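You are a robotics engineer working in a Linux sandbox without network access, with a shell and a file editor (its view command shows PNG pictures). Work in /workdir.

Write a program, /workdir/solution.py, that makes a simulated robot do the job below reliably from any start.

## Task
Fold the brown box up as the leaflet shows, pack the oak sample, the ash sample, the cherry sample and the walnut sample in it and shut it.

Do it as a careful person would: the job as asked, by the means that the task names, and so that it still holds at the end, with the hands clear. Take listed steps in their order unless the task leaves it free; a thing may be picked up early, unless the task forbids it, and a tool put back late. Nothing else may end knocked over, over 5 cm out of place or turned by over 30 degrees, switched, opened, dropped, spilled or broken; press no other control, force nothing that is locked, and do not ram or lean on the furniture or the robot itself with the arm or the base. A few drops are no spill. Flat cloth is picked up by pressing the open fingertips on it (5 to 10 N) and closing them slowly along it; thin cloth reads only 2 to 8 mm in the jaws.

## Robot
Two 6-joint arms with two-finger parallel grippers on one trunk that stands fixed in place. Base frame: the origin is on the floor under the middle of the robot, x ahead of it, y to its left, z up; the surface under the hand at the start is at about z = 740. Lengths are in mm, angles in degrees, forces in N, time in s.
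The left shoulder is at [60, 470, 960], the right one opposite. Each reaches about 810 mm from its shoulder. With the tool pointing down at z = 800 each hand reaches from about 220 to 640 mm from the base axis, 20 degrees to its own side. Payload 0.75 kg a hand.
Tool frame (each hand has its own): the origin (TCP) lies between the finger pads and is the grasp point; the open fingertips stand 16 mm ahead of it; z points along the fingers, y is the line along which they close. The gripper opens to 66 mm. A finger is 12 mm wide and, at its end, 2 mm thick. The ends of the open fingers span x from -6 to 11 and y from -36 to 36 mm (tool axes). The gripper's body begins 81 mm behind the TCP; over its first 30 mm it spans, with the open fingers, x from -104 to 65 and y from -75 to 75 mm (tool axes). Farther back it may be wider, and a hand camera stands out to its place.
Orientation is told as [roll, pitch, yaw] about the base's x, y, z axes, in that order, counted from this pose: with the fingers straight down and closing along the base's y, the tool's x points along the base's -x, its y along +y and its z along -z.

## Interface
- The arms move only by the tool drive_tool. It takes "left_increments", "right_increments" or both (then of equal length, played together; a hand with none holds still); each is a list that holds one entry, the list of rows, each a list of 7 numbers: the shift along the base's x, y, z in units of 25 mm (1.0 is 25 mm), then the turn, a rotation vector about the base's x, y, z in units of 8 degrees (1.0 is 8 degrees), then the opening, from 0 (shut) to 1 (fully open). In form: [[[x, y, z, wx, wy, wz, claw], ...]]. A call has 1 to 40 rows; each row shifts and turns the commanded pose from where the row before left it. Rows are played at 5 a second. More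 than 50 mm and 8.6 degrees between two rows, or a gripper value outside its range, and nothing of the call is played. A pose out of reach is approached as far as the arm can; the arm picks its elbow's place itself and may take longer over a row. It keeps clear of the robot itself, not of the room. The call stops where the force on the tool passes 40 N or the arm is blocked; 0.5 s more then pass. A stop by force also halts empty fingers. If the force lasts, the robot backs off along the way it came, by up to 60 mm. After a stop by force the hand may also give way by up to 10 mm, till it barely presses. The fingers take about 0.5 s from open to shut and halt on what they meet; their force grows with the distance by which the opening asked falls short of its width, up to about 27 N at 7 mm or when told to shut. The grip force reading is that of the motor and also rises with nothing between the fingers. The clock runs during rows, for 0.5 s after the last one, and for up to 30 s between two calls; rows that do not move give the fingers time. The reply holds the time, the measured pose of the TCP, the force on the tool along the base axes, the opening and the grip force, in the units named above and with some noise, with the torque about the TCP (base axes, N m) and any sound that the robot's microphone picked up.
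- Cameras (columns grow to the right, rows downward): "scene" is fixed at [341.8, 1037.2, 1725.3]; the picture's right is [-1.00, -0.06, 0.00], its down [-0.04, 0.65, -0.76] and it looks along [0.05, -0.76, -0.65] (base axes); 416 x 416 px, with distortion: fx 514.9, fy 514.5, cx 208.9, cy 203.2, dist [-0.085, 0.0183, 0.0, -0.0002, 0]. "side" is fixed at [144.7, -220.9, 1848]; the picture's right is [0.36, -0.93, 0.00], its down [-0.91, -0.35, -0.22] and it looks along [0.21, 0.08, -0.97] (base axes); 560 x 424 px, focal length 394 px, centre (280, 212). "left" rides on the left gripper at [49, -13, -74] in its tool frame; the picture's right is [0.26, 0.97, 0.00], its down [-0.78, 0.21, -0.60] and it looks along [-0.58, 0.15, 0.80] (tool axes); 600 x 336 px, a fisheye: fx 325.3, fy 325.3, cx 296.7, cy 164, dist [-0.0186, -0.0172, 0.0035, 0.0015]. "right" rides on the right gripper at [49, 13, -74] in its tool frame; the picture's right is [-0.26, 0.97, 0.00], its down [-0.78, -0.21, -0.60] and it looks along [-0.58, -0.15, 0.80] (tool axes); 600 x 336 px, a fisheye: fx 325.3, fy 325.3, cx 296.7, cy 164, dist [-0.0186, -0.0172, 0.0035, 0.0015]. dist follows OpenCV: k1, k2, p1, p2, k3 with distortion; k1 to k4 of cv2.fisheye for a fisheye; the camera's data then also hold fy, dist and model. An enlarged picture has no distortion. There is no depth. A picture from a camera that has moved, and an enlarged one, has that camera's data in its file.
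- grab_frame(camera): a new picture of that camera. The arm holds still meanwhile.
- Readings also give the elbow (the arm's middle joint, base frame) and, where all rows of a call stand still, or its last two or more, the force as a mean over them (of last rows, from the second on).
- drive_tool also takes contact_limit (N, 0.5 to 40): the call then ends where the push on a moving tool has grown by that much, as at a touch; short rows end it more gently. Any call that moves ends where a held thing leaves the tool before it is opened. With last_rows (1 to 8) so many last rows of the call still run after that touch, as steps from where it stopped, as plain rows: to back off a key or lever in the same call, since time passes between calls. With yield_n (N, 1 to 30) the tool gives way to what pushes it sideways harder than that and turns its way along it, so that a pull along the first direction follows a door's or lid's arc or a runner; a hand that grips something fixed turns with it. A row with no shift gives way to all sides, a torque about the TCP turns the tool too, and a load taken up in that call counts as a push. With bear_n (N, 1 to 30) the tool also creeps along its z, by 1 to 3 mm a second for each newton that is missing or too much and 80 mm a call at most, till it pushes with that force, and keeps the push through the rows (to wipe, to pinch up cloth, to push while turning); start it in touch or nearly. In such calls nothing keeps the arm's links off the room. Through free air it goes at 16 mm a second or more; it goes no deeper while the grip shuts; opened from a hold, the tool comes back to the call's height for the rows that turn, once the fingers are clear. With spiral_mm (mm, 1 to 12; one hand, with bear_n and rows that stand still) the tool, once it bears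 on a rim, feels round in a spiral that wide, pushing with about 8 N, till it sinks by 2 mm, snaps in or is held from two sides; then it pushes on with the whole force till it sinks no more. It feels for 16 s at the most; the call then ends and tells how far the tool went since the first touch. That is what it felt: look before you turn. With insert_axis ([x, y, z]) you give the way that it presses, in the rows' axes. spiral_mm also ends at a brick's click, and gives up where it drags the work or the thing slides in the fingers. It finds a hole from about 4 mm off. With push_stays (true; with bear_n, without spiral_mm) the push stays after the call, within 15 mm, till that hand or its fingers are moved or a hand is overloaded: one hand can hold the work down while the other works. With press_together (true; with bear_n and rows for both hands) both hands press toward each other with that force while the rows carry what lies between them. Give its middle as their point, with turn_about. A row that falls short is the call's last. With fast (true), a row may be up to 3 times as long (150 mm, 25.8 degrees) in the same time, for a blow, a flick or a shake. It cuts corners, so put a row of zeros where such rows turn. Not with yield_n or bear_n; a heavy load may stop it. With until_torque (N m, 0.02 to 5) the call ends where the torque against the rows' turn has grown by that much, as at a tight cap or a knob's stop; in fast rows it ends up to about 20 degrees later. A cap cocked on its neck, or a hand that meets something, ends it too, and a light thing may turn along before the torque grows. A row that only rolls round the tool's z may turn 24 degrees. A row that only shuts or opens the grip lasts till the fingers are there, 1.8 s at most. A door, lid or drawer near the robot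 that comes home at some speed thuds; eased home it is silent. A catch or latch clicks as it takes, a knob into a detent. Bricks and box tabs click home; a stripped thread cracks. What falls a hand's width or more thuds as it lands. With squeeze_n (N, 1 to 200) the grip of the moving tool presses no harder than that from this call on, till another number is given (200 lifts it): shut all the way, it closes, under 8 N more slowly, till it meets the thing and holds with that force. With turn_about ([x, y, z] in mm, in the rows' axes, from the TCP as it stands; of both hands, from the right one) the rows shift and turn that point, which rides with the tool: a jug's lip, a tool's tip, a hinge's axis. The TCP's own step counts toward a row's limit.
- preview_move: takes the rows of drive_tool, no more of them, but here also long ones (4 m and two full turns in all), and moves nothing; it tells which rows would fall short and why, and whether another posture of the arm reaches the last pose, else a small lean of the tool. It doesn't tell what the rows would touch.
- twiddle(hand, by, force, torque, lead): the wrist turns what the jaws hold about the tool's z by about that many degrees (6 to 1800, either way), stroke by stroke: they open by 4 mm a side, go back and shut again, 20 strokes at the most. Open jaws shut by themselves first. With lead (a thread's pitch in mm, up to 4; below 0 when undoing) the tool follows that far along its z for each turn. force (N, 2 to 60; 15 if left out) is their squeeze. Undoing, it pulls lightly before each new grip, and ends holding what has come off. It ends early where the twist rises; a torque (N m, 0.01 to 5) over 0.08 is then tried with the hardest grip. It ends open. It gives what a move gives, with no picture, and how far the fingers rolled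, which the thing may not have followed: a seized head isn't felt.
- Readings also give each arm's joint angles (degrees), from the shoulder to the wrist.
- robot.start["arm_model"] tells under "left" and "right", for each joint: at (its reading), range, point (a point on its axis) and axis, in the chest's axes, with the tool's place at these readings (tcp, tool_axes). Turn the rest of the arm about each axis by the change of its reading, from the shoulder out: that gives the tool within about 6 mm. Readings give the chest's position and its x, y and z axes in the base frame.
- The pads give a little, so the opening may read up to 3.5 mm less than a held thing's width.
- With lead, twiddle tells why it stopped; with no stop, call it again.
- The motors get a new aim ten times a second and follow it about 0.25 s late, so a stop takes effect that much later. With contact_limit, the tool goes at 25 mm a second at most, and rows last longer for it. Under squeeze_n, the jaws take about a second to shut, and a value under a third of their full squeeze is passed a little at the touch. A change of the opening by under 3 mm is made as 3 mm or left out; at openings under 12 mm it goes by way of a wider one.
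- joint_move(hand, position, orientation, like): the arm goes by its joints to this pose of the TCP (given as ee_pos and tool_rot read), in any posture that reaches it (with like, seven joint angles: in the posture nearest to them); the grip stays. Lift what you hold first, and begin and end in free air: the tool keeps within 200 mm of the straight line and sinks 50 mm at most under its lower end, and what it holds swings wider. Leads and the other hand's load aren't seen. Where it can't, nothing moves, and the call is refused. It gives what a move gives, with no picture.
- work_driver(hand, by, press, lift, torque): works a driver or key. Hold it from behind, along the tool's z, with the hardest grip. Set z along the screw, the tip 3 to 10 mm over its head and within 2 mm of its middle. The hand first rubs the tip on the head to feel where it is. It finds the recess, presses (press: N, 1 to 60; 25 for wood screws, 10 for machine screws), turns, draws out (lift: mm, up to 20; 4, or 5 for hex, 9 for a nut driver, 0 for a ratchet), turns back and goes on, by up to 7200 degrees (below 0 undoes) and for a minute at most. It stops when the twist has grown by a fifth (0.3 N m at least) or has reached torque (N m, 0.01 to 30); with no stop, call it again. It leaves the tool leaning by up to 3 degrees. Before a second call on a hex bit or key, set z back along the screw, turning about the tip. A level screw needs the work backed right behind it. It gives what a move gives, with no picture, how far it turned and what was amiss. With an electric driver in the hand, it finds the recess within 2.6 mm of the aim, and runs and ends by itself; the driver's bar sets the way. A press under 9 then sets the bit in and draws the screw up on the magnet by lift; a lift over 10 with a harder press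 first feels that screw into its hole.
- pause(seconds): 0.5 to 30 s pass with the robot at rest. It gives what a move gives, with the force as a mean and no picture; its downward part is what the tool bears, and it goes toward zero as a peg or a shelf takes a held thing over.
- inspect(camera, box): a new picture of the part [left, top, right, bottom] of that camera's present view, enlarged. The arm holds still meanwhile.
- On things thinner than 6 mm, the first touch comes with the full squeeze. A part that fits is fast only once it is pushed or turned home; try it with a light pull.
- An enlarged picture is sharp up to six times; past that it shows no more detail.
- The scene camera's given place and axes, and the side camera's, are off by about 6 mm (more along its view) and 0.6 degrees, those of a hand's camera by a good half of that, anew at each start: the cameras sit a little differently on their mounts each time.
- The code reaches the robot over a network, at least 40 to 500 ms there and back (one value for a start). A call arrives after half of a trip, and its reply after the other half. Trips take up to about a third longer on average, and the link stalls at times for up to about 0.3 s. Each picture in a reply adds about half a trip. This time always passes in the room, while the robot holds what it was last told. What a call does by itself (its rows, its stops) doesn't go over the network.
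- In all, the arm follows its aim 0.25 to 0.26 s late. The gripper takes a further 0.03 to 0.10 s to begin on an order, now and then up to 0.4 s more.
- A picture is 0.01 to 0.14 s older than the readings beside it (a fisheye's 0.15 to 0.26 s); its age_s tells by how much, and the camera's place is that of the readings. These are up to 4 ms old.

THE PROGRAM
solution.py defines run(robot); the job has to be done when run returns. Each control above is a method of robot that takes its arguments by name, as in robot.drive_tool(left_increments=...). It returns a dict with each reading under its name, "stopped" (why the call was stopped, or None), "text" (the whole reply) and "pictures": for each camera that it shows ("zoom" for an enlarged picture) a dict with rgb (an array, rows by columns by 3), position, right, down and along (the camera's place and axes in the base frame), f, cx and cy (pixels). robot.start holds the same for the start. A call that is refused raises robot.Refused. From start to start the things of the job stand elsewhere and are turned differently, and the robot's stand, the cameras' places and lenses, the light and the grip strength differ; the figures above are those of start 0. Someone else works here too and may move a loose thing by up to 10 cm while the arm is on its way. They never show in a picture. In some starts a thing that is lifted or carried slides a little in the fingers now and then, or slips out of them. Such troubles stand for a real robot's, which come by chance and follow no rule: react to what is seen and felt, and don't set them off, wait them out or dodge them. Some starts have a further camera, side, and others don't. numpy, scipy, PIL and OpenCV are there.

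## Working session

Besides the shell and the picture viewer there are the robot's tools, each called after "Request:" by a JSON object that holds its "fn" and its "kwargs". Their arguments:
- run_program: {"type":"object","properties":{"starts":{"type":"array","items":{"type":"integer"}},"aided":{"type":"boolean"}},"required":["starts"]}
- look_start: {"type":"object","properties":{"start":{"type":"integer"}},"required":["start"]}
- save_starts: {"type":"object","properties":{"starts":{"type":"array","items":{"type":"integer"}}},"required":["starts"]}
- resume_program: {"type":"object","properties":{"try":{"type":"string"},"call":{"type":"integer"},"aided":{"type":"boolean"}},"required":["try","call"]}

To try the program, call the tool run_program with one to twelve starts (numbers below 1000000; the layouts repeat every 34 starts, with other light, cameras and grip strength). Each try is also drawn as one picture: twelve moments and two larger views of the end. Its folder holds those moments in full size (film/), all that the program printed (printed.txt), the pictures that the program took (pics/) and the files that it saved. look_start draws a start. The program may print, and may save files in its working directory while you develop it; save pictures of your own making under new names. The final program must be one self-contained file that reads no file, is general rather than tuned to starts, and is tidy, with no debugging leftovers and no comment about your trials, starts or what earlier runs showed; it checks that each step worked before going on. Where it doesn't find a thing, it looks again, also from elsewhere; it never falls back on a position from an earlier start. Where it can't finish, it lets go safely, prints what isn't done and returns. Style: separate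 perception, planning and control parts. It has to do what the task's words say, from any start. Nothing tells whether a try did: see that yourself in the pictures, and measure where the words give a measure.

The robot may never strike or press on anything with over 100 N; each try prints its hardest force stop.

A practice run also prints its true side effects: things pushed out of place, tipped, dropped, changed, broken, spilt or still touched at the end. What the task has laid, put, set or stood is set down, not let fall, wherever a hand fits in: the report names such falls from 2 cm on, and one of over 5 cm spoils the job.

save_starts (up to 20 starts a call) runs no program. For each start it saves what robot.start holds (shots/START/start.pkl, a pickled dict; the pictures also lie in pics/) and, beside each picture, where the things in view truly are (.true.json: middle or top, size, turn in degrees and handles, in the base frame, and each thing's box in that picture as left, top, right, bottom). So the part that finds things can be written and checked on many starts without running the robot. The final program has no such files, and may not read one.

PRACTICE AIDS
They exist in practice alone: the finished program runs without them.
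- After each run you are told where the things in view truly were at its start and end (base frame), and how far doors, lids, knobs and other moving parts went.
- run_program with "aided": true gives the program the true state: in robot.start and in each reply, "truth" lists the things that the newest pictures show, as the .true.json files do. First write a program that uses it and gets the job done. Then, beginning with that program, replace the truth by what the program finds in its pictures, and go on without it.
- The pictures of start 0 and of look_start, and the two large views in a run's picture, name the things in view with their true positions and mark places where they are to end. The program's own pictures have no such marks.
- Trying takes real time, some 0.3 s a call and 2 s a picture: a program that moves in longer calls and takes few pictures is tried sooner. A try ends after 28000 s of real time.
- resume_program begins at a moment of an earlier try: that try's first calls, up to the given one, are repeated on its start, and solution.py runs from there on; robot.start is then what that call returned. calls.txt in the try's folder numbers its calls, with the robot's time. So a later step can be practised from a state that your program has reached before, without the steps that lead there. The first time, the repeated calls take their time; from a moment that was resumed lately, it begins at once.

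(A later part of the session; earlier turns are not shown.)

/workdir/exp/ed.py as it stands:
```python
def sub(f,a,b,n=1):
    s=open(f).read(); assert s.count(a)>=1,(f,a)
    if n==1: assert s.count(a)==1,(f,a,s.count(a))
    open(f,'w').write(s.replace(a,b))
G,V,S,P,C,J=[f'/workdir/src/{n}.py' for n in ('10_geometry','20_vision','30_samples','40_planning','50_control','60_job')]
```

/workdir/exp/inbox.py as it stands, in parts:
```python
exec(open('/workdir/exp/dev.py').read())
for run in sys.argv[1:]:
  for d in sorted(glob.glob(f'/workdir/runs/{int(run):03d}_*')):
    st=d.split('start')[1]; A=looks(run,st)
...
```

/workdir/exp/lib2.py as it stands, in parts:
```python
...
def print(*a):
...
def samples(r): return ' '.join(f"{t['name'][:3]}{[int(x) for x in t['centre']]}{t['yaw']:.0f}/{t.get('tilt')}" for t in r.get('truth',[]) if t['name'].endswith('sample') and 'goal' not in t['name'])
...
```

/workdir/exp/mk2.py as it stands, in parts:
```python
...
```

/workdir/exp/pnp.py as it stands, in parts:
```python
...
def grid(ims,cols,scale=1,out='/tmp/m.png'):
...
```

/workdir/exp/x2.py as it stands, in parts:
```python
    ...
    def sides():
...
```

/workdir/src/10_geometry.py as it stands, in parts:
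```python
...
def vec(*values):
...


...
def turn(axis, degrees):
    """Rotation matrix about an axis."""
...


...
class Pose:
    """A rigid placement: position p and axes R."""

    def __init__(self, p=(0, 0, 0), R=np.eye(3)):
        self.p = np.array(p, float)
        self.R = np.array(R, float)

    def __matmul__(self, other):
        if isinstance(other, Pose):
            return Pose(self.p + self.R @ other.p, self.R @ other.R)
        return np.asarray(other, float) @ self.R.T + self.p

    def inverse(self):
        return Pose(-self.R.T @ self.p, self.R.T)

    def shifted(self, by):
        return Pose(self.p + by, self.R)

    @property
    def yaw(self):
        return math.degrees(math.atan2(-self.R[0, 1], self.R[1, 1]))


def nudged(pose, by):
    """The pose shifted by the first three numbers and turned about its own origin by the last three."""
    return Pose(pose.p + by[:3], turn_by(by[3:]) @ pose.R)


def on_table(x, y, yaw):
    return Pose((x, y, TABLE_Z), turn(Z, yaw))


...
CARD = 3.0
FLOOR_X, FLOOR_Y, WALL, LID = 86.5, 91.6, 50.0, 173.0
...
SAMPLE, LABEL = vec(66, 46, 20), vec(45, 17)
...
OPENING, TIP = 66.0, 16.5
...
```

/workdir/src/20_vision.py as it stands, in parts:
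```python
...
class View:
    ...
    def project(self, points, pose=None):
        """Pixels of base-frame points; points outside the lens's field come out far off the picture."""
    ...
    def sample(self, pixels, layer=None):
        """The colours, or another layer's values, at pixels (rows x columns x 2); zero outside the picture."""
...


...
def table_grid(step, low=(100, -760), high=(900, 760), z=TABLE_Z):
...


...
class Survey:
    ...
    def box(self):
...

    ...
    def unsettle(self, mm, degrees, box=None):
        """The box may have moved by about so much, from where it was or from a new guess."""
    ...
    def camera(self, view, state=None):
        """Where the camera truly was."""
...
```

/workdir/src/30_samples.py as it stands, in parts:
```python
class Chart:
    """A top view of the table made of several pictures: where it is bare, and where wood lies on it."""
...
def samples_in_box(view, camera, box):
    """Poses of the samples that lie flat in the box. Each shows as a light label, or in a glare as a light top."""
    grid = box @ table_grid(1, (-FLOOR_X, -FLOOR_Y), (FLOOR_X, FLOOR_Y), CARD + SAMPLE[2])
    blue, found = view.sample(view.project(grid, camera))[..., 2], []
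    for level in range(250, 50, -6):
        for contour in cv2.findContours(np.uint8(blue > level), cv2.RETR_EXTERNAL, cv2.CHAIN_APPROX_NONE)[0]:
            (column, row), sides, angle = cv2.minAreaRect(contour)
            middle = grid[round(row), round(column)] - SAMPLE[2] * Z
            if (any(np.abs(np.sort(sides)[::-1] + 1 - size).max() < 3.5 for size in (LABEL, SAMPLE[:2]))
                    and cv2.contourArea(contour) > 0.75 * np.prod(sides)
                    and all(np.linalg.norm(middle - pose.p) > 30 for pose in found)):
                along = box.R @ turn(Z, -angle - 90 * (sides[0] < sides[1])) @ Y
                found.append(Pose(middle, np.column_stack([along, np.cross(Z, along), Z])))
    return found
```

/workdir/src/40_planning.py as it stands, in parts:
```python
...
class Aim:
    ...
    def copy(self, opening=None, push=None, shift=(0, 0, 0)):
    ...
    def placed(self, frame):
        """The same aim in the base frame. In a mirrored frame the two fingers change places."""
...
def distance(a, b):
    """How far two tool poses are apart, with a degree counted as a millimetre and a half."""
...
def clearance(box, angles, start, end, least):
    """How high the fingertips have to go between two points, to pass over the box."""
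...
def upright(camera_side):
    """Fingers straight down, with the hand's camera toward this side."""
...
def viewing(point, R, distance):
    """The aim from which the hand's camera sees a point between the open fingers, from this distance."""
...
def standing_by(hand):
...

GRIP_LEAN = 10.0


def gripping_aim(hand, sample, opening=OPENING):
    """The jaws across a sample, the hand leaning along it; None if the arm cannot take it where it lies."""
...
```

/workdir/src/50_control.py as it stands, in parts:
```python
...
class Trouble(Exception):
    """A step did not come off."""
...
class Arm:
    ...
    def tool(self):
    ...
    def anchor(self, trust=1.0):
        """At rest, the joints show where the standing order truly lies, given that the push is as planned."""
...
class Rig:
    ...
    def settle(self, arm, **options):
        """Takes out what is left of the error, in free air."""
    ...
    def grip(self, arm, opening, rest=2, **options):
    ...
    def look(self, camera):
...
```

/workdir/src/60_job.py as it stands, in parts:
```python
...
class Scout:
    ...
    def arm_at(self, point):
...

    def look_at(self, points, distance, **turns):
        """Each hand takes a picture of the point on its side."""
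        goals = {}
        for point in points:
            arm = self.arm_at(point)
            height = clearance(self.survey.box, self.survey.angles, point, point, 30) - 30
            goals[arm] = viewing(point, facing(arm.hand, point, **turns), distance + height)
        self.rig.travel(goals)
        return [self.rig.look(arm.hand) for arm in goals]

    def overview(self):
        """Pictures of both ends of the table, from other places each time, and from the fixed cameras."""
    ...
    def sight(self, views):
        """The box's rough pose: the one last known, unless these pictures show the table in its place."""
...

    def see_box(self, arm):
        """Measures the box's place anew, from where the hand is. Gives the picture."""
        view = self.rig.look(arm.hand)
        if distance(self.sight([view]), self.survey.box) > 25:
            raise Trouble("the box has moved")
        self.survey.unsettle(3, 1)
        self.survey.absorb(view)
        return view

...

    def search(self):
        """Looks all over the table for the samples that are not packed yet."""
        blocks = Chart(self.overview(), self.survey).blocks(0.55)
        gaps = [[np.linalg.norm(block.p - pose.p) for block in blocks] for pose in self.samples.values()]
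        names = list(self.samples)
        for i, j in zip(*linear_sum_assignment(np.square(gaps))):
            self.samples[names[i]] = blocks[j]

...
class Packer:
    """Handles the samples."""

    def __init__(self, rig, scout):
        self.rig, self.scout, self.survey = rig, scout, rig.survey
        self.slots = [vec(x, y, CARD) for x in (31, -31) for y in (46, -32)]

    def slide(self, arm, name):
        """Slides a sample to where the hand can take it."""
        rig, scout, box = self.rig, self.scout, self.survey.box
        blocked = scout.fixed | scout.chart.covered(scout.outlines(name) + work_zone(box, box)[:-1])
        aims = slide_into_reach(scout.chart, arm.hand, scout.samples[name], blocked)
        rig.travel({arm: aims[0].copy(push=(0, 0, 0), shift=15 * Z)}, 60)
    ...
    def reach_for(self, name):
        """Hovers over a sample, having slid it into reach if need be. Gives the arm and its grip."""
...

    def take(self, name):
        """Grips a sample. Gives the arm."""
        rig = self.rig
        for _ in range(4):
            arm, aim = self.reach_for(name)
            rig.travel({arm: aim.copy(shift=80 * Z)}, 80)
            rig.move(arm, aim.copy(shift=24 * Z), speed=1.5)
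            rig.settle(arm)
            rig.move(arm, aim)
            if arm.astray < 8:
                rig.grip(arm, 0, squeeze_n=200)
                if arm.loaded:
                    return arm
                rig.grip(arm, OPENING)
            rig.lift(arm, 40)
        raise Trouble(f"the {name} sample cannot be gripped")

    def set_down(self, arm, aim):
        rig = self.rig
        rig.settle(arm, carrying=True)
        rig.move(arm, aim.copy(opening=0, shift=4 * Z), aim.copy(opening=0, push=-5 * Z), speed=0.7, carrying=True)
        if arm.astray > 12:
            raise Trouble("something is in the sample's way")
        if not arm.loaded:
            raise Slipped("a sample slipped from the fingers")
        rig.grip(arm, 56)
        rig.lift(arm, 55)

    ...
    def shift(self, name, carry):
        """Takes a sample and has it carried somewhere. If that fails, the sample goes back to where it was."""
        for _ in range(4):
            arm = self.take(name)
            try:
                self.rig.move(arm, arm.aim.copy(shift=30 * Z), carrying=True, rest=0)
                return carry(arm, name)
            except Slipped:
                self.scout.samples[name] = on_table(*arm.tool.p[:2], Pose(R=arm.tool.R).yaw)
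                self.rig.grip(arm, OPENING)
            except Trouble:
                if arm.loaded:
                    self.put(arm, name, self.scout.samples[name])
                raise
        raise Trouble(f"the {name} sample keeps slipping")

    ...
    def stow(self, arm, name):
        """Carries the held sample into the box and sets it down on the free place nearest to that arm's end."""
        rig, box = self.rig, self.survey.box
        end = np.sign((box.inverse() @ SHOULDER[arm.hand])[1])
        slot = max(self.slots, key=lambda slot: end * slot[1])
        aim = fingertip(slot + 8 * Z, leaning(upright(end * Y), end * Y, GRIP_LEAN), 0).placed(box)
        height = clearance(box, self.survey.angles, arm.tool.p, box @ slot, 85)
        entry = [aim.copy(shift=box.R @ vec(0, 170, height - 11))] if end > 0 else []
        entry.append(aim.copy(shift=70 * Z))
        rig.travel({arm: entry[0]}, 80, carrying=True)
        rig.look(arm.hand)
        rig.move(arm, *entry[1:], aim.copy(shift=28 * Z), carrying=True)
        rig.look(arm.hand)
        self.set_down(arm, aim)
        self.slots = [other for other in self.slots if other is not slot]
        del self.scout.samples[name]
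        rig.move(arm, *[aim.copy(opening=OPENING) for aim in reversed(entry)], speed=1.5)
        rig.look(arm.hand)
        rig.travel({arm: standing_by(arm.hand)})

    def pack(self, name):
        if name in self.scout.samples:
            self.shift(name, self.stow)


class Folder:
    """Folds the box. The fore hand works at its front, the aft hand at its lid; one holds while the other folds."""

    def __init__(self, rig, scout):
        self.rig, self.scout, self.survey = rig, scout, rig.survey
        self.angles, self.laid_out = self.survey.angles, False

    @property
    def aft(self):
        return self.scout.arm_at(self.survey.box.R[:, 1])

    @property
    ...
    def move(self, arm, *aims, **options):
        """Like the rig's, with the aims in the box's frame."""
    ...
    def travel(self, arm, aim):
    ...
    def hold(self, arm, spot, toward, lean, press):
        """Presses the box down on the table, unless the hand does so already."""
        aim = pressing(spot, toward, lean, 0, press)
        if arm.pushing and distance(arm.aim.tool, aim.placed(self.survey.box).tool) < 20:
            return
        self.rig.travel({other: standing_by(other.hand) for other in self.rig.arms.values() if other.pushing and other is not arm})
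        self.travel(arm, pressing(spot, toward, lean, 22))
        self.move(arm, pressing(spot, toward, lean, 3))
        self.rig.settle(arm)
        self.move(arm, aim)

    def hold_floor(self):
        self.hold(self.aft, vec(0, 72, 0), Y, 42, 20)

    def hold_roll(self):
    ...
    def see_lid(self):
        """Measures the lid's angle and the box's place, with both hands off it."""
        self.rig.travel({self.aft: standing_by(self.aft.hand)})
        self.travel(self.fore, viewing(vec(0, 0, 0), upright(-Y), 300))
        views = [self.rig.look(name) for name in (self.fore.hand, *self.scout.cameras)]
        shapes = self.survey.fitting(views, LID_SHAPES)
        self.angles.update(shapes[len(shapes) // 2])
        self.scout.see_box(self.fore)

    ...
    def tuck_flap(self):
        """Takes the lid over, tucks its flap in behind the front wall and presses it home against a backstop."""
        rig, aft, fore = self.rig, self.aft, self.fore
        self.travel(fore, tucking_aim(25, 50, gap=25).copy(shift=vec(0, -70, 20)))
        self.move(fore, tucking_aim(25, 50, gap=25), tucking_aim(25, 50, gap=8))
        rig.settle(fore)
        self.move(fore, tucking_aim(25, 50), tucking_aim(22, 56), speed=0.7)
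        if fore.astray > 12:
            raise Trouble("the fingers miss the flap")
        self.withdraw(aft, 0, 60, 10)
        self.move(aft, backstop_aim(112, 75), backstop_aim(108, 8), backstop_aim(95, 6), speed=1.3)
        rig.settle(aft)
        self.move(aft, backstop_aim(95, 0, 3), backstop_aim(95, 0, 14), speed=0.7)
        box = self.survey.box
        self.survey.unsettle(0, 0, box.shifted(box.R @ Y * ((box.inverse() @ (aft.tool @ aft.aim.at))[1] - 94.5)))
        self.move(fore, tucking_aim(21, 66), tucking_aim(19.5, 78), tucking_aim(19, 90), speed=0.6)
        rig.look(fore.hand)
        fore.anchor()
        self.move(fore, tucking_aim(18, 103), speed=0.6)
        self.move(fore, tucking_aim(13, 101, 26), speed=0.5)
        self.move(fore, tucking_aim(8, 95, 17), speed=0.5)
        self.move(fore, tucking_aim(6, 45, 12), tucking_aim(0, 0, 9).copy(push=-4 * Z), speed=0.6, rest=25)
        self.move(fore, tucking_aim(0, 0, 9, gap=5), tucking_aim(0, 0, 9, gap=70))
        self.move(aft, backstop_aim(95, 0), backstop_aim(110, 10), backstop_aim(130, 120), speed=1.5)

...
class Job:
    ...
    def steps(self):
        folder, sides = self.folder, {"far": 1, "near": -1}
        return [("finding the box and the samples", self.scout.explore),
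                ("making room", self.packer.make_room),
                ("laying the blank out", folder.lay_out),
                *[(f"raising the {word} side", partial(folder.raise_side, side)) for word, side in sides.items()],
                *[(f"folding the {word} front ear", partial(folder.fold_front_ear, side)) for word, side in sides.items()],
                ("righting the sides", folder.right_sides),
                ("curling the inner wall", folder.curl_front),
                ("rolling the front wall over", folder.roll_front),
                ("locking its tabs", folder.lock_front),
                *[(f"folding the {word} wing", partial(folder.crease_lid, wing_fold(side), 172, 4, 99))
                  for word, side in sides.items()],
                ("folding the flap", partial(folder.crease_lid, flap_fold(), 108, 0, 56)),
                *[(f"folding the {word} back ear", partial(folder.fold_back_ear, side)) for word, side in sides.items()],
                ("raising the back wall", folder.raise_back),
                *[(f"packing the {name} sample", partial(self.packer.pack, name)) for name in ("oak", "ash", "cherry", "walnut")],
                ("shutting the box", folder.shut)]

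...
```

```bash
cd /workdir && cat > /tmp/e.py <<'E'
exec(open('exp/ed.py').read())
sub(S,'''    grid = box @ table_grid(1, (-FLOOR_X, -FLOOR_Y), (FLOOR_X, FLOOR_Y), CARD + SAMPLE[2])
    blue, found = view.sample(view.project(grid, camera))[..., 2], []
    for level in range(250, 50, -6):
        for contour in cv2.findContours(np.uint8(blue > level), cv2.RETR_EXTERNAL, cv2.CHAIN_APPROX_NONE)[0]:
            (column, row), sides, angle = cv2.minAreaRect(contour)
            middle = grid[round(row), round(column)] - SAMPLE[2] * Z
            if (any(np.abs(np.sort(sides)[::-1] + 1 - size).max() < 3.5 for size in (LABEL, SAMPLE[:2]))
                    and cv2.contourArea(contour) > 0.75 * np.prod(sides)
                    and all(np.linalg.norm(middle - pose.p) > 30 for pose in found)):
                along = box.R @ turn(Z, -angle - 90 * (sides[0] < sides[1])) @ Y
                found.append(Pose(middle, np.column_stack([along, np.cross(Z, along), Z])))
    return found
''','''    half = vec(FLOOR_X, FLOOR_Y)
    blue = view.sample(view.project(box @ table_grid(1, -half, half, CARD + SAMPLE[2]), camera))[..., 2]
    found = []
    for level in range(250, 50, -6):
        for contour in cv2.findContours(np.uint8(blue > level), cv2.RETR_EXTERNAL, cv2.CHAIN_APPROX_NONE)[0]:
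            (column, row), sides, angle = cv2.minAreaRect(contour)
            middle = vec(*((row, column) - half), CARD)
            if (any(np.abs(np.sort(sides)[::-1] + 1 - size).max() < 3.5 for size in (LABEL, SAMPLE[:2]))
                    and cv2.contourArea(contour) > 0.75 * np.prod(sides) and (np.abs(middle[:2]) < half - 16).all()
                    and all(np.linalg.norm(box @ middle - pose.p) > 30 for pose in found)):
                along = box.R @ turn(Z, -angle - 90 * (sides[0] < sides[1])) @ Y
                found.append(Pose(box @ middle, np.column_stack([along, np.cross(Z, along), Z])))
    return found
''')
sub(J,'''    def see_box(self, arm):
        """Measures the box's place anew, from where the hand is. Gives the picture."""
        view = self.rig.look(arm.hand)
        if distance(self.sight([view]), self.survey.box) > 25:
            raise Trouble("the box has moved")
        self.survey.unsettle(3, 1)
''','''    def check_box(self, arm):
        """Makes sure that the box has not been moved, from where the hand is. Gives the picture."""
        view = self.rig.look(arm.hand)
        if distance(self.sight([view]), self.survey.box) > 25:
            raise Trouble("the box has moved")
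        return view

    def see_box(self, arm):
        """Measures the box's place anew, from where the hand is. Gives the picture."""
        view = self.check_box(arm)
        self.survey.unsettle(3, 1)
''')
sub(J,'''    def look_at(self, points, distance, **turns):
''','''    @property
    def fore(self):
        """The arm at the box's front."""
        return self.arm_at(-self.survey.box.R[:, 1])

    @property
    def aft(self):
        """The arm at the box's lid."""
        return self.arm_at(self.survey.box.R[:, 1])

    def look_at(self, points, distance, **turns):
''')
sub(J,'''    def search(self):
''','''    def stand_over(self):
        """Brings the fore hand's camera over the box, and the other hand away."""
        self.rig.travel({self.aft: standing_by(self.aft.hand)})
        self.rig.travel({self.fore: viewing(vec(0, 0, 0), upright(-Y), 300).placed(self.survey.box)})

    def look_inside(self):
        """Poses of the samples in the box."""
        self.stand_over()
        view = self.see_box(self.fore)
        return samples_in_box(view, self.survey.camera(view), self.survey.box)

    def search(self):
''')
sub(J,'''    @property
    def aft(self):
        return self.scout.arm_at(self.survey.box.R[:, 1])

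    @property
    def fore(self):
        return self.scout.arm_at(-self.survey.box.R[:, 1])
''','''    @property
    def fore(self):
        return self.scout.fore

    @property
    def aft(self):
        return self.scout.aft
''')
sub(J,'''        self.rig.travel({self.aft: standing_by(self.aft.hand)})
        self.travel(self.fore, viewing(vec(0, 0, 0), upright(-Y), 300))
        views =''','''        self.scout.stand_over()
        views =''')
sub(J,'''        self.rig.settle(arm)
        self.move(arm, aim)

    def hold_floor''','''        self.rig.settle(arm)
        if arm.astray > 11:
            raise Trouble("something is in the holding hand's way")
        self.move(arm, aim)

    def hold_floor''')
sub(J,'''        self.slots = [vec(x, y, CARD) for x in (31, -31) for y in (46, -32)]
''','''        self.filled, self.fallen = [], False
''')
sub(J,'''    """Handles the samples."""
''','''    """Handles the samples."""

    SLOTS = [(x, y, CARD) for x in (31, -31) for y in (46, -32)]
''')
sub(J,'''    def take(self, name):
        """Grips a sample. Gives the arm."""
        rig = self.rig
        for _ in range(4):
            arm, aim = self.reach_for(name)
''','''    def reach_in(self, name):
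        """The arm and its grip for a sample that has fallen into the box, or None if there is none."""
        scout = self.scout
        for pose in scout.look_inside():
            if all(np.linalg.norm(self.survey.box @ slot - pose.p) > 20 for slot in self.filled):
                aim = gripping_aim(scout.fore.hand, pose, NARROW)
                if not aim:
                    raise Trouble(f"the {name} sample has fallen where it cannot be gripped")
                scout.samples[name] = pose
                return scout.fore, aim
        self.rig.travel({scout.fore: standing_by(scout.fore.hand)})
        return None

    def take(self, name):
        """Grips a sample. Gives the arm."""
        rig = self.rig
        for _ in range(4):
            arm, aim = self.fallen and self.reach_in(name) or self.reach_for(name)
''')
sub(J,'''        rig.grip(arm, 56)
''','''        rig.grip(arm, NARROW)
''')
sub(P,'''GRIP_LEAN = 10.0
''','''# How far the hand leans along a sample, and the opening that leaves room for its neighbours.
GRIP_LEAN, NARROW = 10.0, 56.0
''')
sub(J,'''        slot = max(self.slots, key=lambda slot: end * slot[1])
''','''        slot = max((slot for slot in self.SLOTS if slot not in self.filled), key=lambda slot: end * slot[1])
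''')
sub(J,'''        rig.travel({arm: entry[0]}, 80, carrying=True)
        rig.look(arm.hand)
        rig.move(arm, *entry[1:], aim.copy(shift=28 * Z), carrying=True)
        rig.look(arm.hand)
        self.set_down(arm, aim)
        self.slots = [other for other in self.slots if other is not slot]
        del self.scout.samples[name]
        rig.move(arm, *[aim.copy(opening=OPENING) for aim in reversed(entry)], speed=1.5)
        rig.look(arm.hand)
        rig.travel({arm: standing_by(arm.hand)})

    def pack(self, name):
        if name in self.scout.samples:
            self.shift(name, self.stow)
''','''        rig.travel({arm: entry[0]}, 80, carrying=True)
        self.scout.check_box(arm)
        rig.move(arm, *entry[1:], aim.copy(shift=28 * Z), carrying=True)
        self.set_down(arm, aim)
        self.filled.append(slot)
        self.fallen = False
        del self.scout.samples[name]
        rig.move(arm, *[aim.copy(opening=OPENING) for aim in reversed(entry)], speed=1.5)
        rig.travel({arm: standing_by(arm.hand)})

    def pack(self, name):
        if name in self.scout.samples:
            self.shift(name, self.stow)

    def count(self):
        """Counts the samples in the box. One that is not there after all is looked for on the table and packed."""
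        scout = self.scout
        inside = scout.look_inside()
        if len(inside) < len(self.SLOTS):
            self.filled = [slot for slot in self.SLOTS if any(np.linalg.norm(self.survey.box @ slot - pose.p) < 30 for pose in inside)]
            blocks = Chart(scout.overview(), self.survey).blocks()[:len(self.SLOTS) - len(inside)]
            scout.samples = {f"{word} stray": block for word, block in zip(("first", "second", "third", "fourth"), blocks)}
            for name in list(scout.samples):
                self.pack(name)
            if len(inside) + len(blocks) < len(self.SLOTS):
                print(f"Only {len(inside) + len(blocks)} samples are to be seen, though each was set down in the box.")
''')
E
python3 /tmp/e.py; grep -n "def on_table" -A4 src/10_geometry.py; grep -n "class Pose" -A32 src/10_geometry.py
```

```text
68:def on_table(x, y, yaw):
69-    return Pose((x, y, TABLE_Z), turn(Z, yaw))
70-
71-
72-def box_frame(x, y, yaw):
40:class Pose:
41-    """A rigid placement: position p and axes R."""
42-
43-    def __init__(self, p=(0, 0, 0), R=np.eye(3)):
44-        self.p = np.array(p, float)
45-        self.R = np.array(R, float)
46-
47-    def __matmul__(self, other):
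48-        if isinstance(other, Pose):
49-            return Pose(self.p + self.R @ other.p, self.R @ other.R)
50-        return np.asarray(other, float) @ self.R.T + self.p
51-
52-    def inverse(self):
53-        return Pose(-self.R.T @ self.p, self.R.T)
54-
55-    def shifted(self, by):
56-        return Pose(self.p + by, self.R)
57-
58-    @property
59-    def yaw(self):
60-        return math.degrees(math.atan2(-self.R[0, 1], self.R[1, 1]))
61-
62-
63-def nudged(pose, by):
64-    """The pose shifted by the first three numbers and turned about its own origin by the last three."""
65-    return Pose(pose.p + by[:3], turn_by(by[3:]) @ pose.R)
66-
67-
68-def on_table(x, y, yaw):
69-    return Pose((x, y, TABLE_Z), turn(Z, yaw))
70-
71-
72-def box_frame(x, y, yaw):
```

```bash
cd /workdir && cat > /tmp/e.py <<'E'
exec(open('exp/ed.py').read())
sub(J,'''                self.scout.samples[name] = on_table(*arm.tool.p[:2], Pose(R=arm.tool.R).yaw)
                self.rig.grip(arm, OPENING)
''','''                tool, survey = arm.tool, self.survey
                self.fallen = bool(survey.angles) and clearance(survey.box, survey.angles, tool.p, tool.p, 0) > 0
                if not self.fallen:
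                    self.scout.samples[name] = on_table(*tool.p[:2], tool.yaw)
                self.rig.grip(arm, NARROW)
''')
sub(J,'''                ("shutting the box", folder.shut)]''','''                ("counting the samples", self.packer.count),
                ("shutting the box", folder.shut)]''')
sub(J,'''        rig.look(fore.hand)
        fore.anchor()''','''        fore.anchor()''')
E
python3 /tmp/e.py; cat exp/dry2.py | head -60; timeout 500 python3 exp/inbox.py 58 59 65 2>&1 | grep -v entry | sed 's/\[[^]]*\]-\?[0-9]*//g' | tr -s ' ' | tr '\n' ';'
```

```text
"""kinematic dry run of the whole job: dry2.py layouts steps"""
import sys,signal
exec(open('/workdir/exp/dev.py').read())
from scipy.spatial import cKDTree
signal.alarm(550)
src=open('/workdir/exp/dry.py').read(); exec(src[src.index('def _box'):src.index('M={}')])
M={}
def _m(k,v): M[k]=min(M.get(k,1e9),float(v))
LIM=dict(pitch=18,range=5,elbow=16,body=8,hull=15,leaf=-10,gap=35); LIM['-step']=-14
def _tag():
    f=sys._getframe(2); names=[]
    while f:
        n=f.f_code.co_name
        if n not in ('move','travel','play','<listcomp>','shift','look_at') and 'self' in f.f_locals: names.append(n)
        f=f.f_back
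    return '<'.join(names[:2])
def _play(self,ways,rest=1,**o):
    if not ways: return
    count=max(len(a) for a in ways.values())+rest; tag=_tag(); self.clicks=2
    for i in range(count):
        for arm,aims in ways.items():
            before=arm.order.copy(); arm.rows([aims[min(i,len(aims)-1)]]); arm.joints=arm.goal
            arm.width=44.5 if tag=='grip<take' and arm.opening==0 else max(arm.opening,55*(o.get('squeeze_n')==10 or 'nip' in tag))
            h=arm.hand[0]
            for q in (arm.goal,arm.order):
                _m(h+'pitch',q[4]); _m(h+'range',np.minimum(q-JOINT_RANGE[:,0],JOINT_RANGE[:,1]-q).min()); _m(h+'elbow',q[2]-11.3)
                P=arm_chain(arm.hand,q)[0]@BODY; low=P[P[:,2]<890]
                if len(low): _m(h+'body',low[:,0].min()-177)
                if q is arm.goal:
                    _m(h+'hull',P[:,2].min()-TABLE_Z); P=P[np.abs(P[:,1])<300]
                    if len(P): _m(h+'leaf',590-(P[:,0]-0.45*(P[:,2]-740)).max())
            _m(h+'-step',-np.abs(arm.order-before).max())
        if (i%3==0 or i==count-1) and np.linalg.norm(np.subtract(*[a.tool.p for a in self.arms.values()]))<400:
            A,B=(np.vstack(cloud(a.hand,a.goal,a.width)) for a in self.arms.values())
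            _m('gap',cKDTree(A).query(B,distance_upper_bound=150)[0].min())
    CLOCK[0]+=count*.2+.9
    bad={k:round(v) for k,v in M.items() if v<LIM[k if k=='gap' else k[1:]]}
    if bad: print('   ',tag,bad)
    M.clear()
Rig.play=_play; Rig.settle=lambda *a,**k:None; Arm.anchor=lambda *s:None
class Fake:
    Refused=KeyError
    def pause(s,**k): return s.start
def rng(a): return [i for p in a.split(',') for i in range(int(p.split('-')[0]),int(p.split('-')[-1])+1)]
_absorb=Survey.absorb
def _see_sample(self,name):
    guess=self.samples[name]; arm=self.arm_at(guess.p)
    self.rig.travel({arm:sample_view(arm.hand,guess)}); return arm
Scout.see_sample=_see_sample
Survey.missing=lambda s,v:0; Survey.crease_angle=Survey.ear_angle=lambda s,*a:100
Survey.fitting=lambda s,v,sh:[sh[0]] if sh is FRONT_SHAPES else [dict(back=35,lid=0) if 'BENT' not in os.environ or job.scout.samples else dict(back=52,lid=54)] if s.angles.get('lid',0)<1 else [sh[-1]]
for s in rng(sys.argv[1]):
    r=Fake(); r.start=pickle.load(open(f'/workdir/shots/{s}/start.pkl','rb')); CLOCK=[0]
    job=Job(r); rig=job.rig; J={h:a.joints for h,a in rig.arms.items()}; V={n:View(p,n,J.get(n)) for n,p in r.start['pictures'].items()}
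    Rig.look=lambda self,c: V[c]
    n=[0]
    def _a(self,v,*a):
        n[0]+=1; return _absorb(self,v) if n[0]<=4 else True
    Survey.absorb=_a
    steps=job.steps(); scout=job.scout; print('layout',s)
58 1075 | n=0 | n=4 ;58 11348 | n=0 | n=4 ;58 116 | n=0 | n=4 ;58 170029 | n=0 | n=4 ;58 1722 | n=0 | n=4 ;58 2641 | n=0 | n=4 ;58 34028 | n=0 | n=4 ;58 3424 | n=0 | n=4 ;58 355 | n=0 | n=4 ;58 680030 | n=0 | n=4 ;58 6859 | n=0 | n=4 ;58 699 | n=0 | n=4 ;59 102053 | n=0 | n=4 ;59 10565 | n=0 | n=4 ;59 1154 | n=0 | n=4 ;59 1731 | n=0 | n=4 ;59 2447 | n=0 | n=4 ;59 26433 | n=0 | n=4 ;59 306021 | n=0 | n=4 ;59 3071 | n=0 | n=4 ;59 357 | n=0 | n=4 ;59 6827 | n=0 | n=4 ;59 732 | n=0 | n=4 ;65 255240 | n=0 | n=4;65 331996 | n=0 | n=4;65 624349 | n=0 | n=4;65 951287 | n=0 | n=4;
```

```bash
cd /workdir && python3 exp/mk2.py && python3 -m pyflakes solution.py 2>&1 | head; python3 - <<'E'
import random
for s in (472271, 331996, 330749, 583100, 951287, 255240, 504597, 520952, 599255, 503852, 624349, 387778): print(s,s%34,end='; ')
T=list(range(14))+[16,17,18,20,27,32,116,355,699,1075,1722,2641,3424,6859,11348,34028,170029,680030,357,732,1154,1731,2447,3071,4440,6827,10565,26433,102053,306021]
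print(sorted(set(t%34 for t in T[20:])))
print([34*random.randrange(300,29000)+l for l in (17,18,32,20,31)])
E
sed -i 's/^Scout.see_sample=_see_sample/Scout.see_sample=_see_sample\nsamples_in_box=lambda *a:[None]*4/' exp/dry2.py; timeout 500 python3 exp/dry2.py 0,17 0-22 2>&1 | tail -30
```

```text
python3.13: No module named pyflakes
472271 11; 331996 20; 330749 31; 583100 0; 951287 1; 255240 2; 504597 3; 520952 4; 599255 5; 503852 6; 624349 7; 387778 8; [11, 14, 15, 17, 18, 19, 20, 21, 22, 23, 24, 25, 26, 27, 28, 29, 30, 31, 32, 33]
[116025, 630378, 887228, 70706, 786825]
layout 0
   TROUBLE 1 the oak sample keeps slipping
   time 100
layout 17
   TROUBLE 1 the ash sample keeps slipping
   time 98
```

```bash
cd /workdir && sed -i "s/arm.width=44.5 if tag=='grip<take' and arm.opening==0/arm.width=44.5 if (tag=='grip<take' or arm.width==44.5) and arm.opening==0/" exp/dry2.py; timeout 500 python3 exp/dry2.py 0,17 0-22 2>&1 | tail -30
```

```text
layout 0
   moved [('oak', array([440., 340.]), array([456., 372.])), ('ash', array([ 272., -340.]), array([ 273., -390.]))]
    right_sides {'gap': 21}
    hold<hold_roll {'gap': 30}
   time 844
layout 17
   moved [('ash', array([ 464., -336.]), array([ 496., -352.])), ('cherry', array([252., 208.]), array([420., 504.]))]
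    right_sides {'gap': 27}
    hold<hold_roll {'gap': 34}
   time 856
```

Request:
{"fn": "run_program", "kwargs": {"starts": [472271,330749,583100,504597,520952,599255,503852,387778,116025,630378,887228,70706], "aided": true}}

```text
start 472271: the program ran to its end; ended at 947 s after 432 calls; force stops 0; side effects: none; picture: runs/073_start472271/film.png
truly, at the start (base frame, mm): brown box middle [490.0, -54.0, 741.0], turned 18.0 degrees; oak sample middle [414.0, 372.0, 750.0], turned -34.0 degrees; brown box inside top [489.0, -52.0, 743.0], turned 18.0 degrees; ash sample middle [475.0, -340.0, 750.0], turned -108.0 degrees; cherry sample middle [549.0, 373.0, 750.0], turned 48.0 degrees; walnut sample middle [663.0, -266.0, 750.0], turned 92.0 degrees; brown box left front ear middle [421.0, -201.0, 741.0], turned to -0.0 degrees (shut 90.0, open 0.0); brown box left side middle [384.0, -89.0, 741.0], turned to 0.0 degrees (shut 90.0, open 0.0); brown box front wall middle [527.0, -165.0, 741.0], turned to -0.0 degrees (shut 90.0, open 0.0); brown box left lid wing middle [320.0, 134.0, 741.0], turned to 0.0 degrees (shut 90.0, open 0.0); brown box wall top middle [536.0, -192.0, 741.0], turned to -0.0 degrees (shut 90.0, open 0.0); brown box inner wall middle [545.0, -218.0, 741.0], turned to 0.0 degrees (shut 90.0, open 0.0); brown box left back ear middle [347.0, 21.0, 741.0], turned to 0.0 degrees (shut 90.0, open 0.0); brown box lid middle [418.0, 163.0, 741.0], turned to 0.0 degrees (shut 90.0, open 0.0); brown box back wall middle [453.0, 57.0, 741.0], turned to -0.0 degrees (shut 90.0, open 0.0); brown box lid flap middle [384.0, 264.0, 741.0], turned to 0.0 degrees (shut 90.0, open 0.0)
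truly, at the end (base frame, mm): brown box middle [395.0, -59.0, 741.0], turned 1.0 degrees; brown box inside top [395.0, -57.0, 743.0], turned 1.0 degrees; cherry sample middle [360.0, -9.0, 753.0], turned 91.0 degrees; walnut sample middle [365.0, -91.0, 753.0], turned 91.0 degrees; brown box wall top middle [397.0, -147.0, 791.0], turned to 94.6 degrees (shut 90.0, open 0.0); brown box lid flap middle [397.0, -139.0, 768.0], turned to 86.3 degrees (shut 90.0, open 0.0); brown box front wall middle [397.0, -151.0, 767.0], turned to 89.5 degrees (shut 90.0, open 0.0); brown box inner wall middle [397.0, -143.0, 766.0], turned to 84.5 degrees (shut 90.0, open 0.0); brown box lid middle [395.0, -52.0, 790.0], turned to 93.4 degrees (shut 90.0, open 0.0); brown box right lid wing middle [473.0, -53.0, 771.0], turned to 101.8 degrees (shut 90.0, open 0.0); brown box left lid wing middle [317.0, -57.0, 771.0], turned to 100.2 degrees (shut 90.0, open 0.0); brown box right side middle [482.0, -57.0, 767.0], turned to 89.8 degrees (shut 90.0, open 0.0); brown box left side middle [309.0, -61.0, 767.0], turned to 89.8 degrees (shut 90.0, open 0.0); brown box back wall middle [393.0, 34.0, 767.0], turned to 87.6 degrees (shut 90.0, open 0.0); leaflet middle [804.0, -4.0, 873.0], turned -90.0 degrees
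truly, parts that move: brown box left front ear turns from 90 (shut) to 0 (open) degrees: -0 at the start, -25.4 to 143.4 on the way, 89.6 at the end; brown box left side turns from 90 (shut) to 0 (open) degrees: 0 at the start, 0 to 145.4 on the way, 89.8 at the end; brown box front wall turns from 90 (shut) to 0 (open) degrees: -0 at the start, -0.3 to 90.5 on the way, 89.5 at the end; brown box left lid wing turns from 90 (shut) to 0 (open) degrees: 0 at the start, 0 to 170.6 on the way, 100.2 at the end; brown box wall top turns from 90 (shut) to 0 (open) degrees: -0 at the start, -0 to 110.9 on the way, 94.6 at the end; brown box inner wall turns from 90 (shut) to 0 (open) degrees: 0 at the start, -0.2 to 110.4 on the way, 84.5 at the end; brown box left back ear turns from 90 (shut) to 0 (open) degrees: 0 at the start, -25.4 to 152.9 on the way, 89.4 at the end; brown box lid turns from 90 (shut) to 0 (open) degrees: 0 at the start, -0.9 to 93.4 on the way, 93.4 at the end

start 330749: the program ran to its end; ended at 900 s after 424 calls; force stops 0; side effects: none; picture: runs/073_start330749/film.png
truly, at the start (base frame, mm): brown box middle [347.0, -118.0, 741.0], turned -34.0 degrees; oak sample middle [415.0, 281.0, 750.0], turned -150.0 degrees; brown box inside top [347.0, -117.0, 743.0], turned -34.0 degrees; ash sample middle [243.0, -440.0, 750.0], turned -127.0 degrees; cherry sample middle [438.0, 440.0, 750.0], turned 110.0 degrees; walnut sample middle [539.0, -360.0, 750.0], turned 47.0 degrees; brown box right side middle [439.0, -182.0, 741.0], turned to 0.0 degrees (shut 90.0, open 0.0); brown box right front ear middle [372.0, -278.0, 741.0], turned to -0.0 degrees (shut 90.0, open 0.0); brown box front wall middle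 [280.0, -215.0, 741.0], turned to -0.0 degrees (shut 90.0, open 0.0); brown box wall top middle [264.0, -238.0, 741.0], turned to -0.0 degrees (shut 90.0, open 0.0); brown box left lid wing middle [394.0, 130.0, 741.0], turned to 0.0 degrees (shut 90.0, open 0.0); brown box left back ear middle [320.0, 41.0, 741.0], turned to 0.0 degrees (shut 90.0, open 0.0); brown box inner wall middle [249.0, -261.0, 741.0], turned to 0.0 degrees (shut 90.0, open 0.0); brown box lid middle [476.0, 70.0, 741.0], turned to 0.0 degrees (shut 90.0, open 0.0); brown box right back ear middle [504.0, -86.0, 741.0], turned to 0.0 degrees (shut 90.0, open 0.0); brown box back wall middle [413.0, -22.0, 741.0], turned to -0.0 degrees (shut 90.0, open 0.0)
truly, at the end (base frame, mm): brown box middle [403.0, -59.0, 741.0], turned -2.0 degrees; cherry sample middle [375.0, -9.0, 753.0], turned 88.0 degrees; walnut sample middle [370.0, -90.0, 753.0], turned 88.0 degrees; brown box wall top middle [400.0, -148.0, 792.0], turned to 90.1 degrees (shut 90.0, open 0.0); brown box lid flap middle [400.0, -139.0, 770.0], turned to 87.0 degrees (shut 90.0, open 0.0); brown box front wall middle [400.0, -151.0, 767.0], turned to 89.4 degrees (shut 90.0, open 0.0); brown box inner wall middle [400.0, -144.0, 767.0], turned to 89.1 degrees (shut 90.0, open 0.0); brown box lid middle [403.0, -52.0, 791.0], turned to 92.7 degrees (shut 90.0, open 0.0); brown box right lid wing middle [481.0, -58.0, 772.0], turned to 101.7 degrees (shut 90.0, open 0.0); brown box left lid wing middle [325.0, -53.0, 772.0], turned to 100.4 degrees (shut 90.0, open 0.0); brown box right side middle [490.0, -62.0, 767.0], turned to 89.7 degrees (shut 90.0, open 0.0); brown box left side middle [316.0, -56.0, 767.0], turned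 to 89.3 degrees (shut 90.0, open 0.0); brown box back wall middle [406.0, 34.0, 767.0], turned to 87.5 degrees (shut 90.0, open 0.0); leaflet middle [735.0, -172.0, 873.0], turned -83.0 degrees
truly, parts that move: brown box right side turns from 90 (shut) to 0 (open) degrees: 0 at the start, 0 to 154.8 on the way, 89.7 at the end; brown box right front ear turns from 90 (shut) to 0 (open) degrees: -0 at the start, -58.2 to 146.3 on the way, 89.6 at the end; brown box front wall turns from 90 (shut) to 0 (open) degrees: -0 at the start, -0.2 to 90.5 on the way, 89.4 at the end; brown box wall top turns from 90 (shut) to 0 (open) degrees: -0 at the start, -0 to 112.1 on the way, 90.1 at the end; brown box left lid wing turns from 90 (shut) to 0 (open) degrees: 0 at the start, 0 to 170.9 on the way, 100.4 at the end; brown box left back ear turns from 90 (shut) to 0 (open) degrees: 0 at the start, -27.9 to 150.8 on the way, 89.4 at the end; brown box inner wall turns from 90 (shut) to 0 (open) degrees: 0 at the start, -1.5 to 107.2 on the way, 89.1 at the end; brown box lid turns from 90 (shut) to 0 (open) degrees: 0 at the start, -0.9 to 92.7 on the way, 92.7 at the end

start 583100: the program ran to its end; ended at 866 s after 405 calls; force stops 0; side effects: none; picture: runs/073_start583100/film.png
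truly, at the start (base frame, mm): brown box middle [342.0, -49.0, 741.0], turned 9.0 degrees; oak sample middle [439.0, 334.0, 750.0], turned 92.0 degrees; brown box inside top [342.0, -47.0, 743.0], turned 9.0 degrees; ash sample middle [270.0, -350.0, 750.0], turned 50.0 degrees; cherry sample middle [660.0, 391.0, 750.0], turned 11.0 degrees; walnut sample middle [548.0, -415.0, 750.0], turned -151.0 degrees; brown box back wall middle [325.0, 66.0, 741.0], turned to -0.0 degrees (shut 90.0, open 0.0); brown box lid middle [308.0, 177.0, 741.0], turned to 0.0 degrees (shut 90.0, open 0.0); brown box right back ear middle [435.0, 83.0, 741.0], turned to 0.0 degrees (shut 90.0, open 0.0); brown box right lid wing middle [407.0, 195.0, 741.0], turned to 0.0 degrees (shut 90.0, open 0.0); brown box left back ear middle [214.0, 49.0, 741.0], turned to 0.0 degrees (shut 90.0, open 0.0); brown box left lid wing middle [207.0, 164.0, 741.0], turned to 0.0 degrees (shut 90.0, open 0.0); brown box front wall middle [360.0, -164.0, 741.0], turned to -0.0 degrees (shut 90.0, open 0.0); brown box wall top middle [364.0, -192.0, 741.0], turned to -0.0 degrees (shut 90.0, open 0.0); brown box left front ear middle [250.0, -182.0, 741.0], turned to -0.0 degrees (shut 90.0, open 0.0); brown box inner wall middle [369.0, -220.0, 741.0], turned to 0.0 degrees (shut 90.0, open 0.0)
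truly, at the end (base frame, mm): cherry sample middle [364.0, -19.0, 753.0], turned -87.0 degrees; walnut sample middle [369.0, -99.0, 753.0], turned -87.0 degrees; brown box wall top middle [404.0, -152.0, 791.0], turned to 90.9 degrees (shut 90.0, open 0.0); brown box lid flap middle [404.0, -143.0, 771.0], turned to 87.1 degrees (shut 90.0, open 0.0); brown box front wall middle [404.0, -155.0, 767.0], turned to 89.4 degrees (shut 90.0, open 0.0); brown box inner wall middle [404.0, -148.0, 767.0], turned to 88.2 degrees (shut 90.0, open 0.0); brown box lid middle [399.0, -56.0, 791.0], turned to 92.6 degrees (shut 90.0, open 0.0); brown box right lid wing middle [477.0, -55.0, 772.0], turned to 101.2 degrees (shut 90.0, open 0.0); brown box left lid wing middle [321.0, -64.0, 772.0], turned to 100.3 degrees (shut 90.0, open 0.0); brown box right side middle [486.0, -58.0, 767.0], turned to 90.1 degrees (shut 90.0, open 0.0); brown box left side middle [313.0, -68.0, 767.0], turned to 89.4 degrees (shut 90.0, open 0.0); brown box back wall middle [394.0, 29.0, 767.0], turned to 87.5 degrees (shut 90.0, open 0.0); leaflet middle [723.0, -3.0, 873.0], turned -94.0 degrees
truly, parts that move: brown box back wall turns from 90 (shut) to 0 (open) degrees: -0 at the start, -0.2 to 90.5 on the way, 87.5 at the end; brown box lid turns from 90 (shut) to 0 (open) degrees: 0 at the start, -1.9 to 92.6 on the way, 92.6 at the end; brown box right back ear turns from 90 (shut) to 0 (open) degrees: 0 at the start, -59.8 to 149.9 on the way, 89.5 at the end; brown box right lid wing turns from 90 (shut) to 0 (open) degrees: 0 at the start, 0 to 172 on the way, 101.2 at the end; brown box left back ear turns from 90 (shut) to 0 (open) degrees: 0 at the start, -27.9 to 154.1 on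 the way, 89.4 at the end; brown box left lid wing turns from 90 (shut) to 0 (open) degrees: 0 at the start, 0 to 171.2 on the way, 100.3 at the end; brown box front wall turns from 90 (shut) to 0 (open) degrees: -0 at the start, -0.2 to 90.5 on the way, 89.4 at the end; brown box wall top turns from 90 (shut) to 0 (open) degrees: -0 at the start, -0 to 112.6 on the way, 90.9 at the end

start 504597: the program ran to its end; ended at 960 s after 406 calls; force stops 0; side effects: none; picture: runs/073_start504597/film.png
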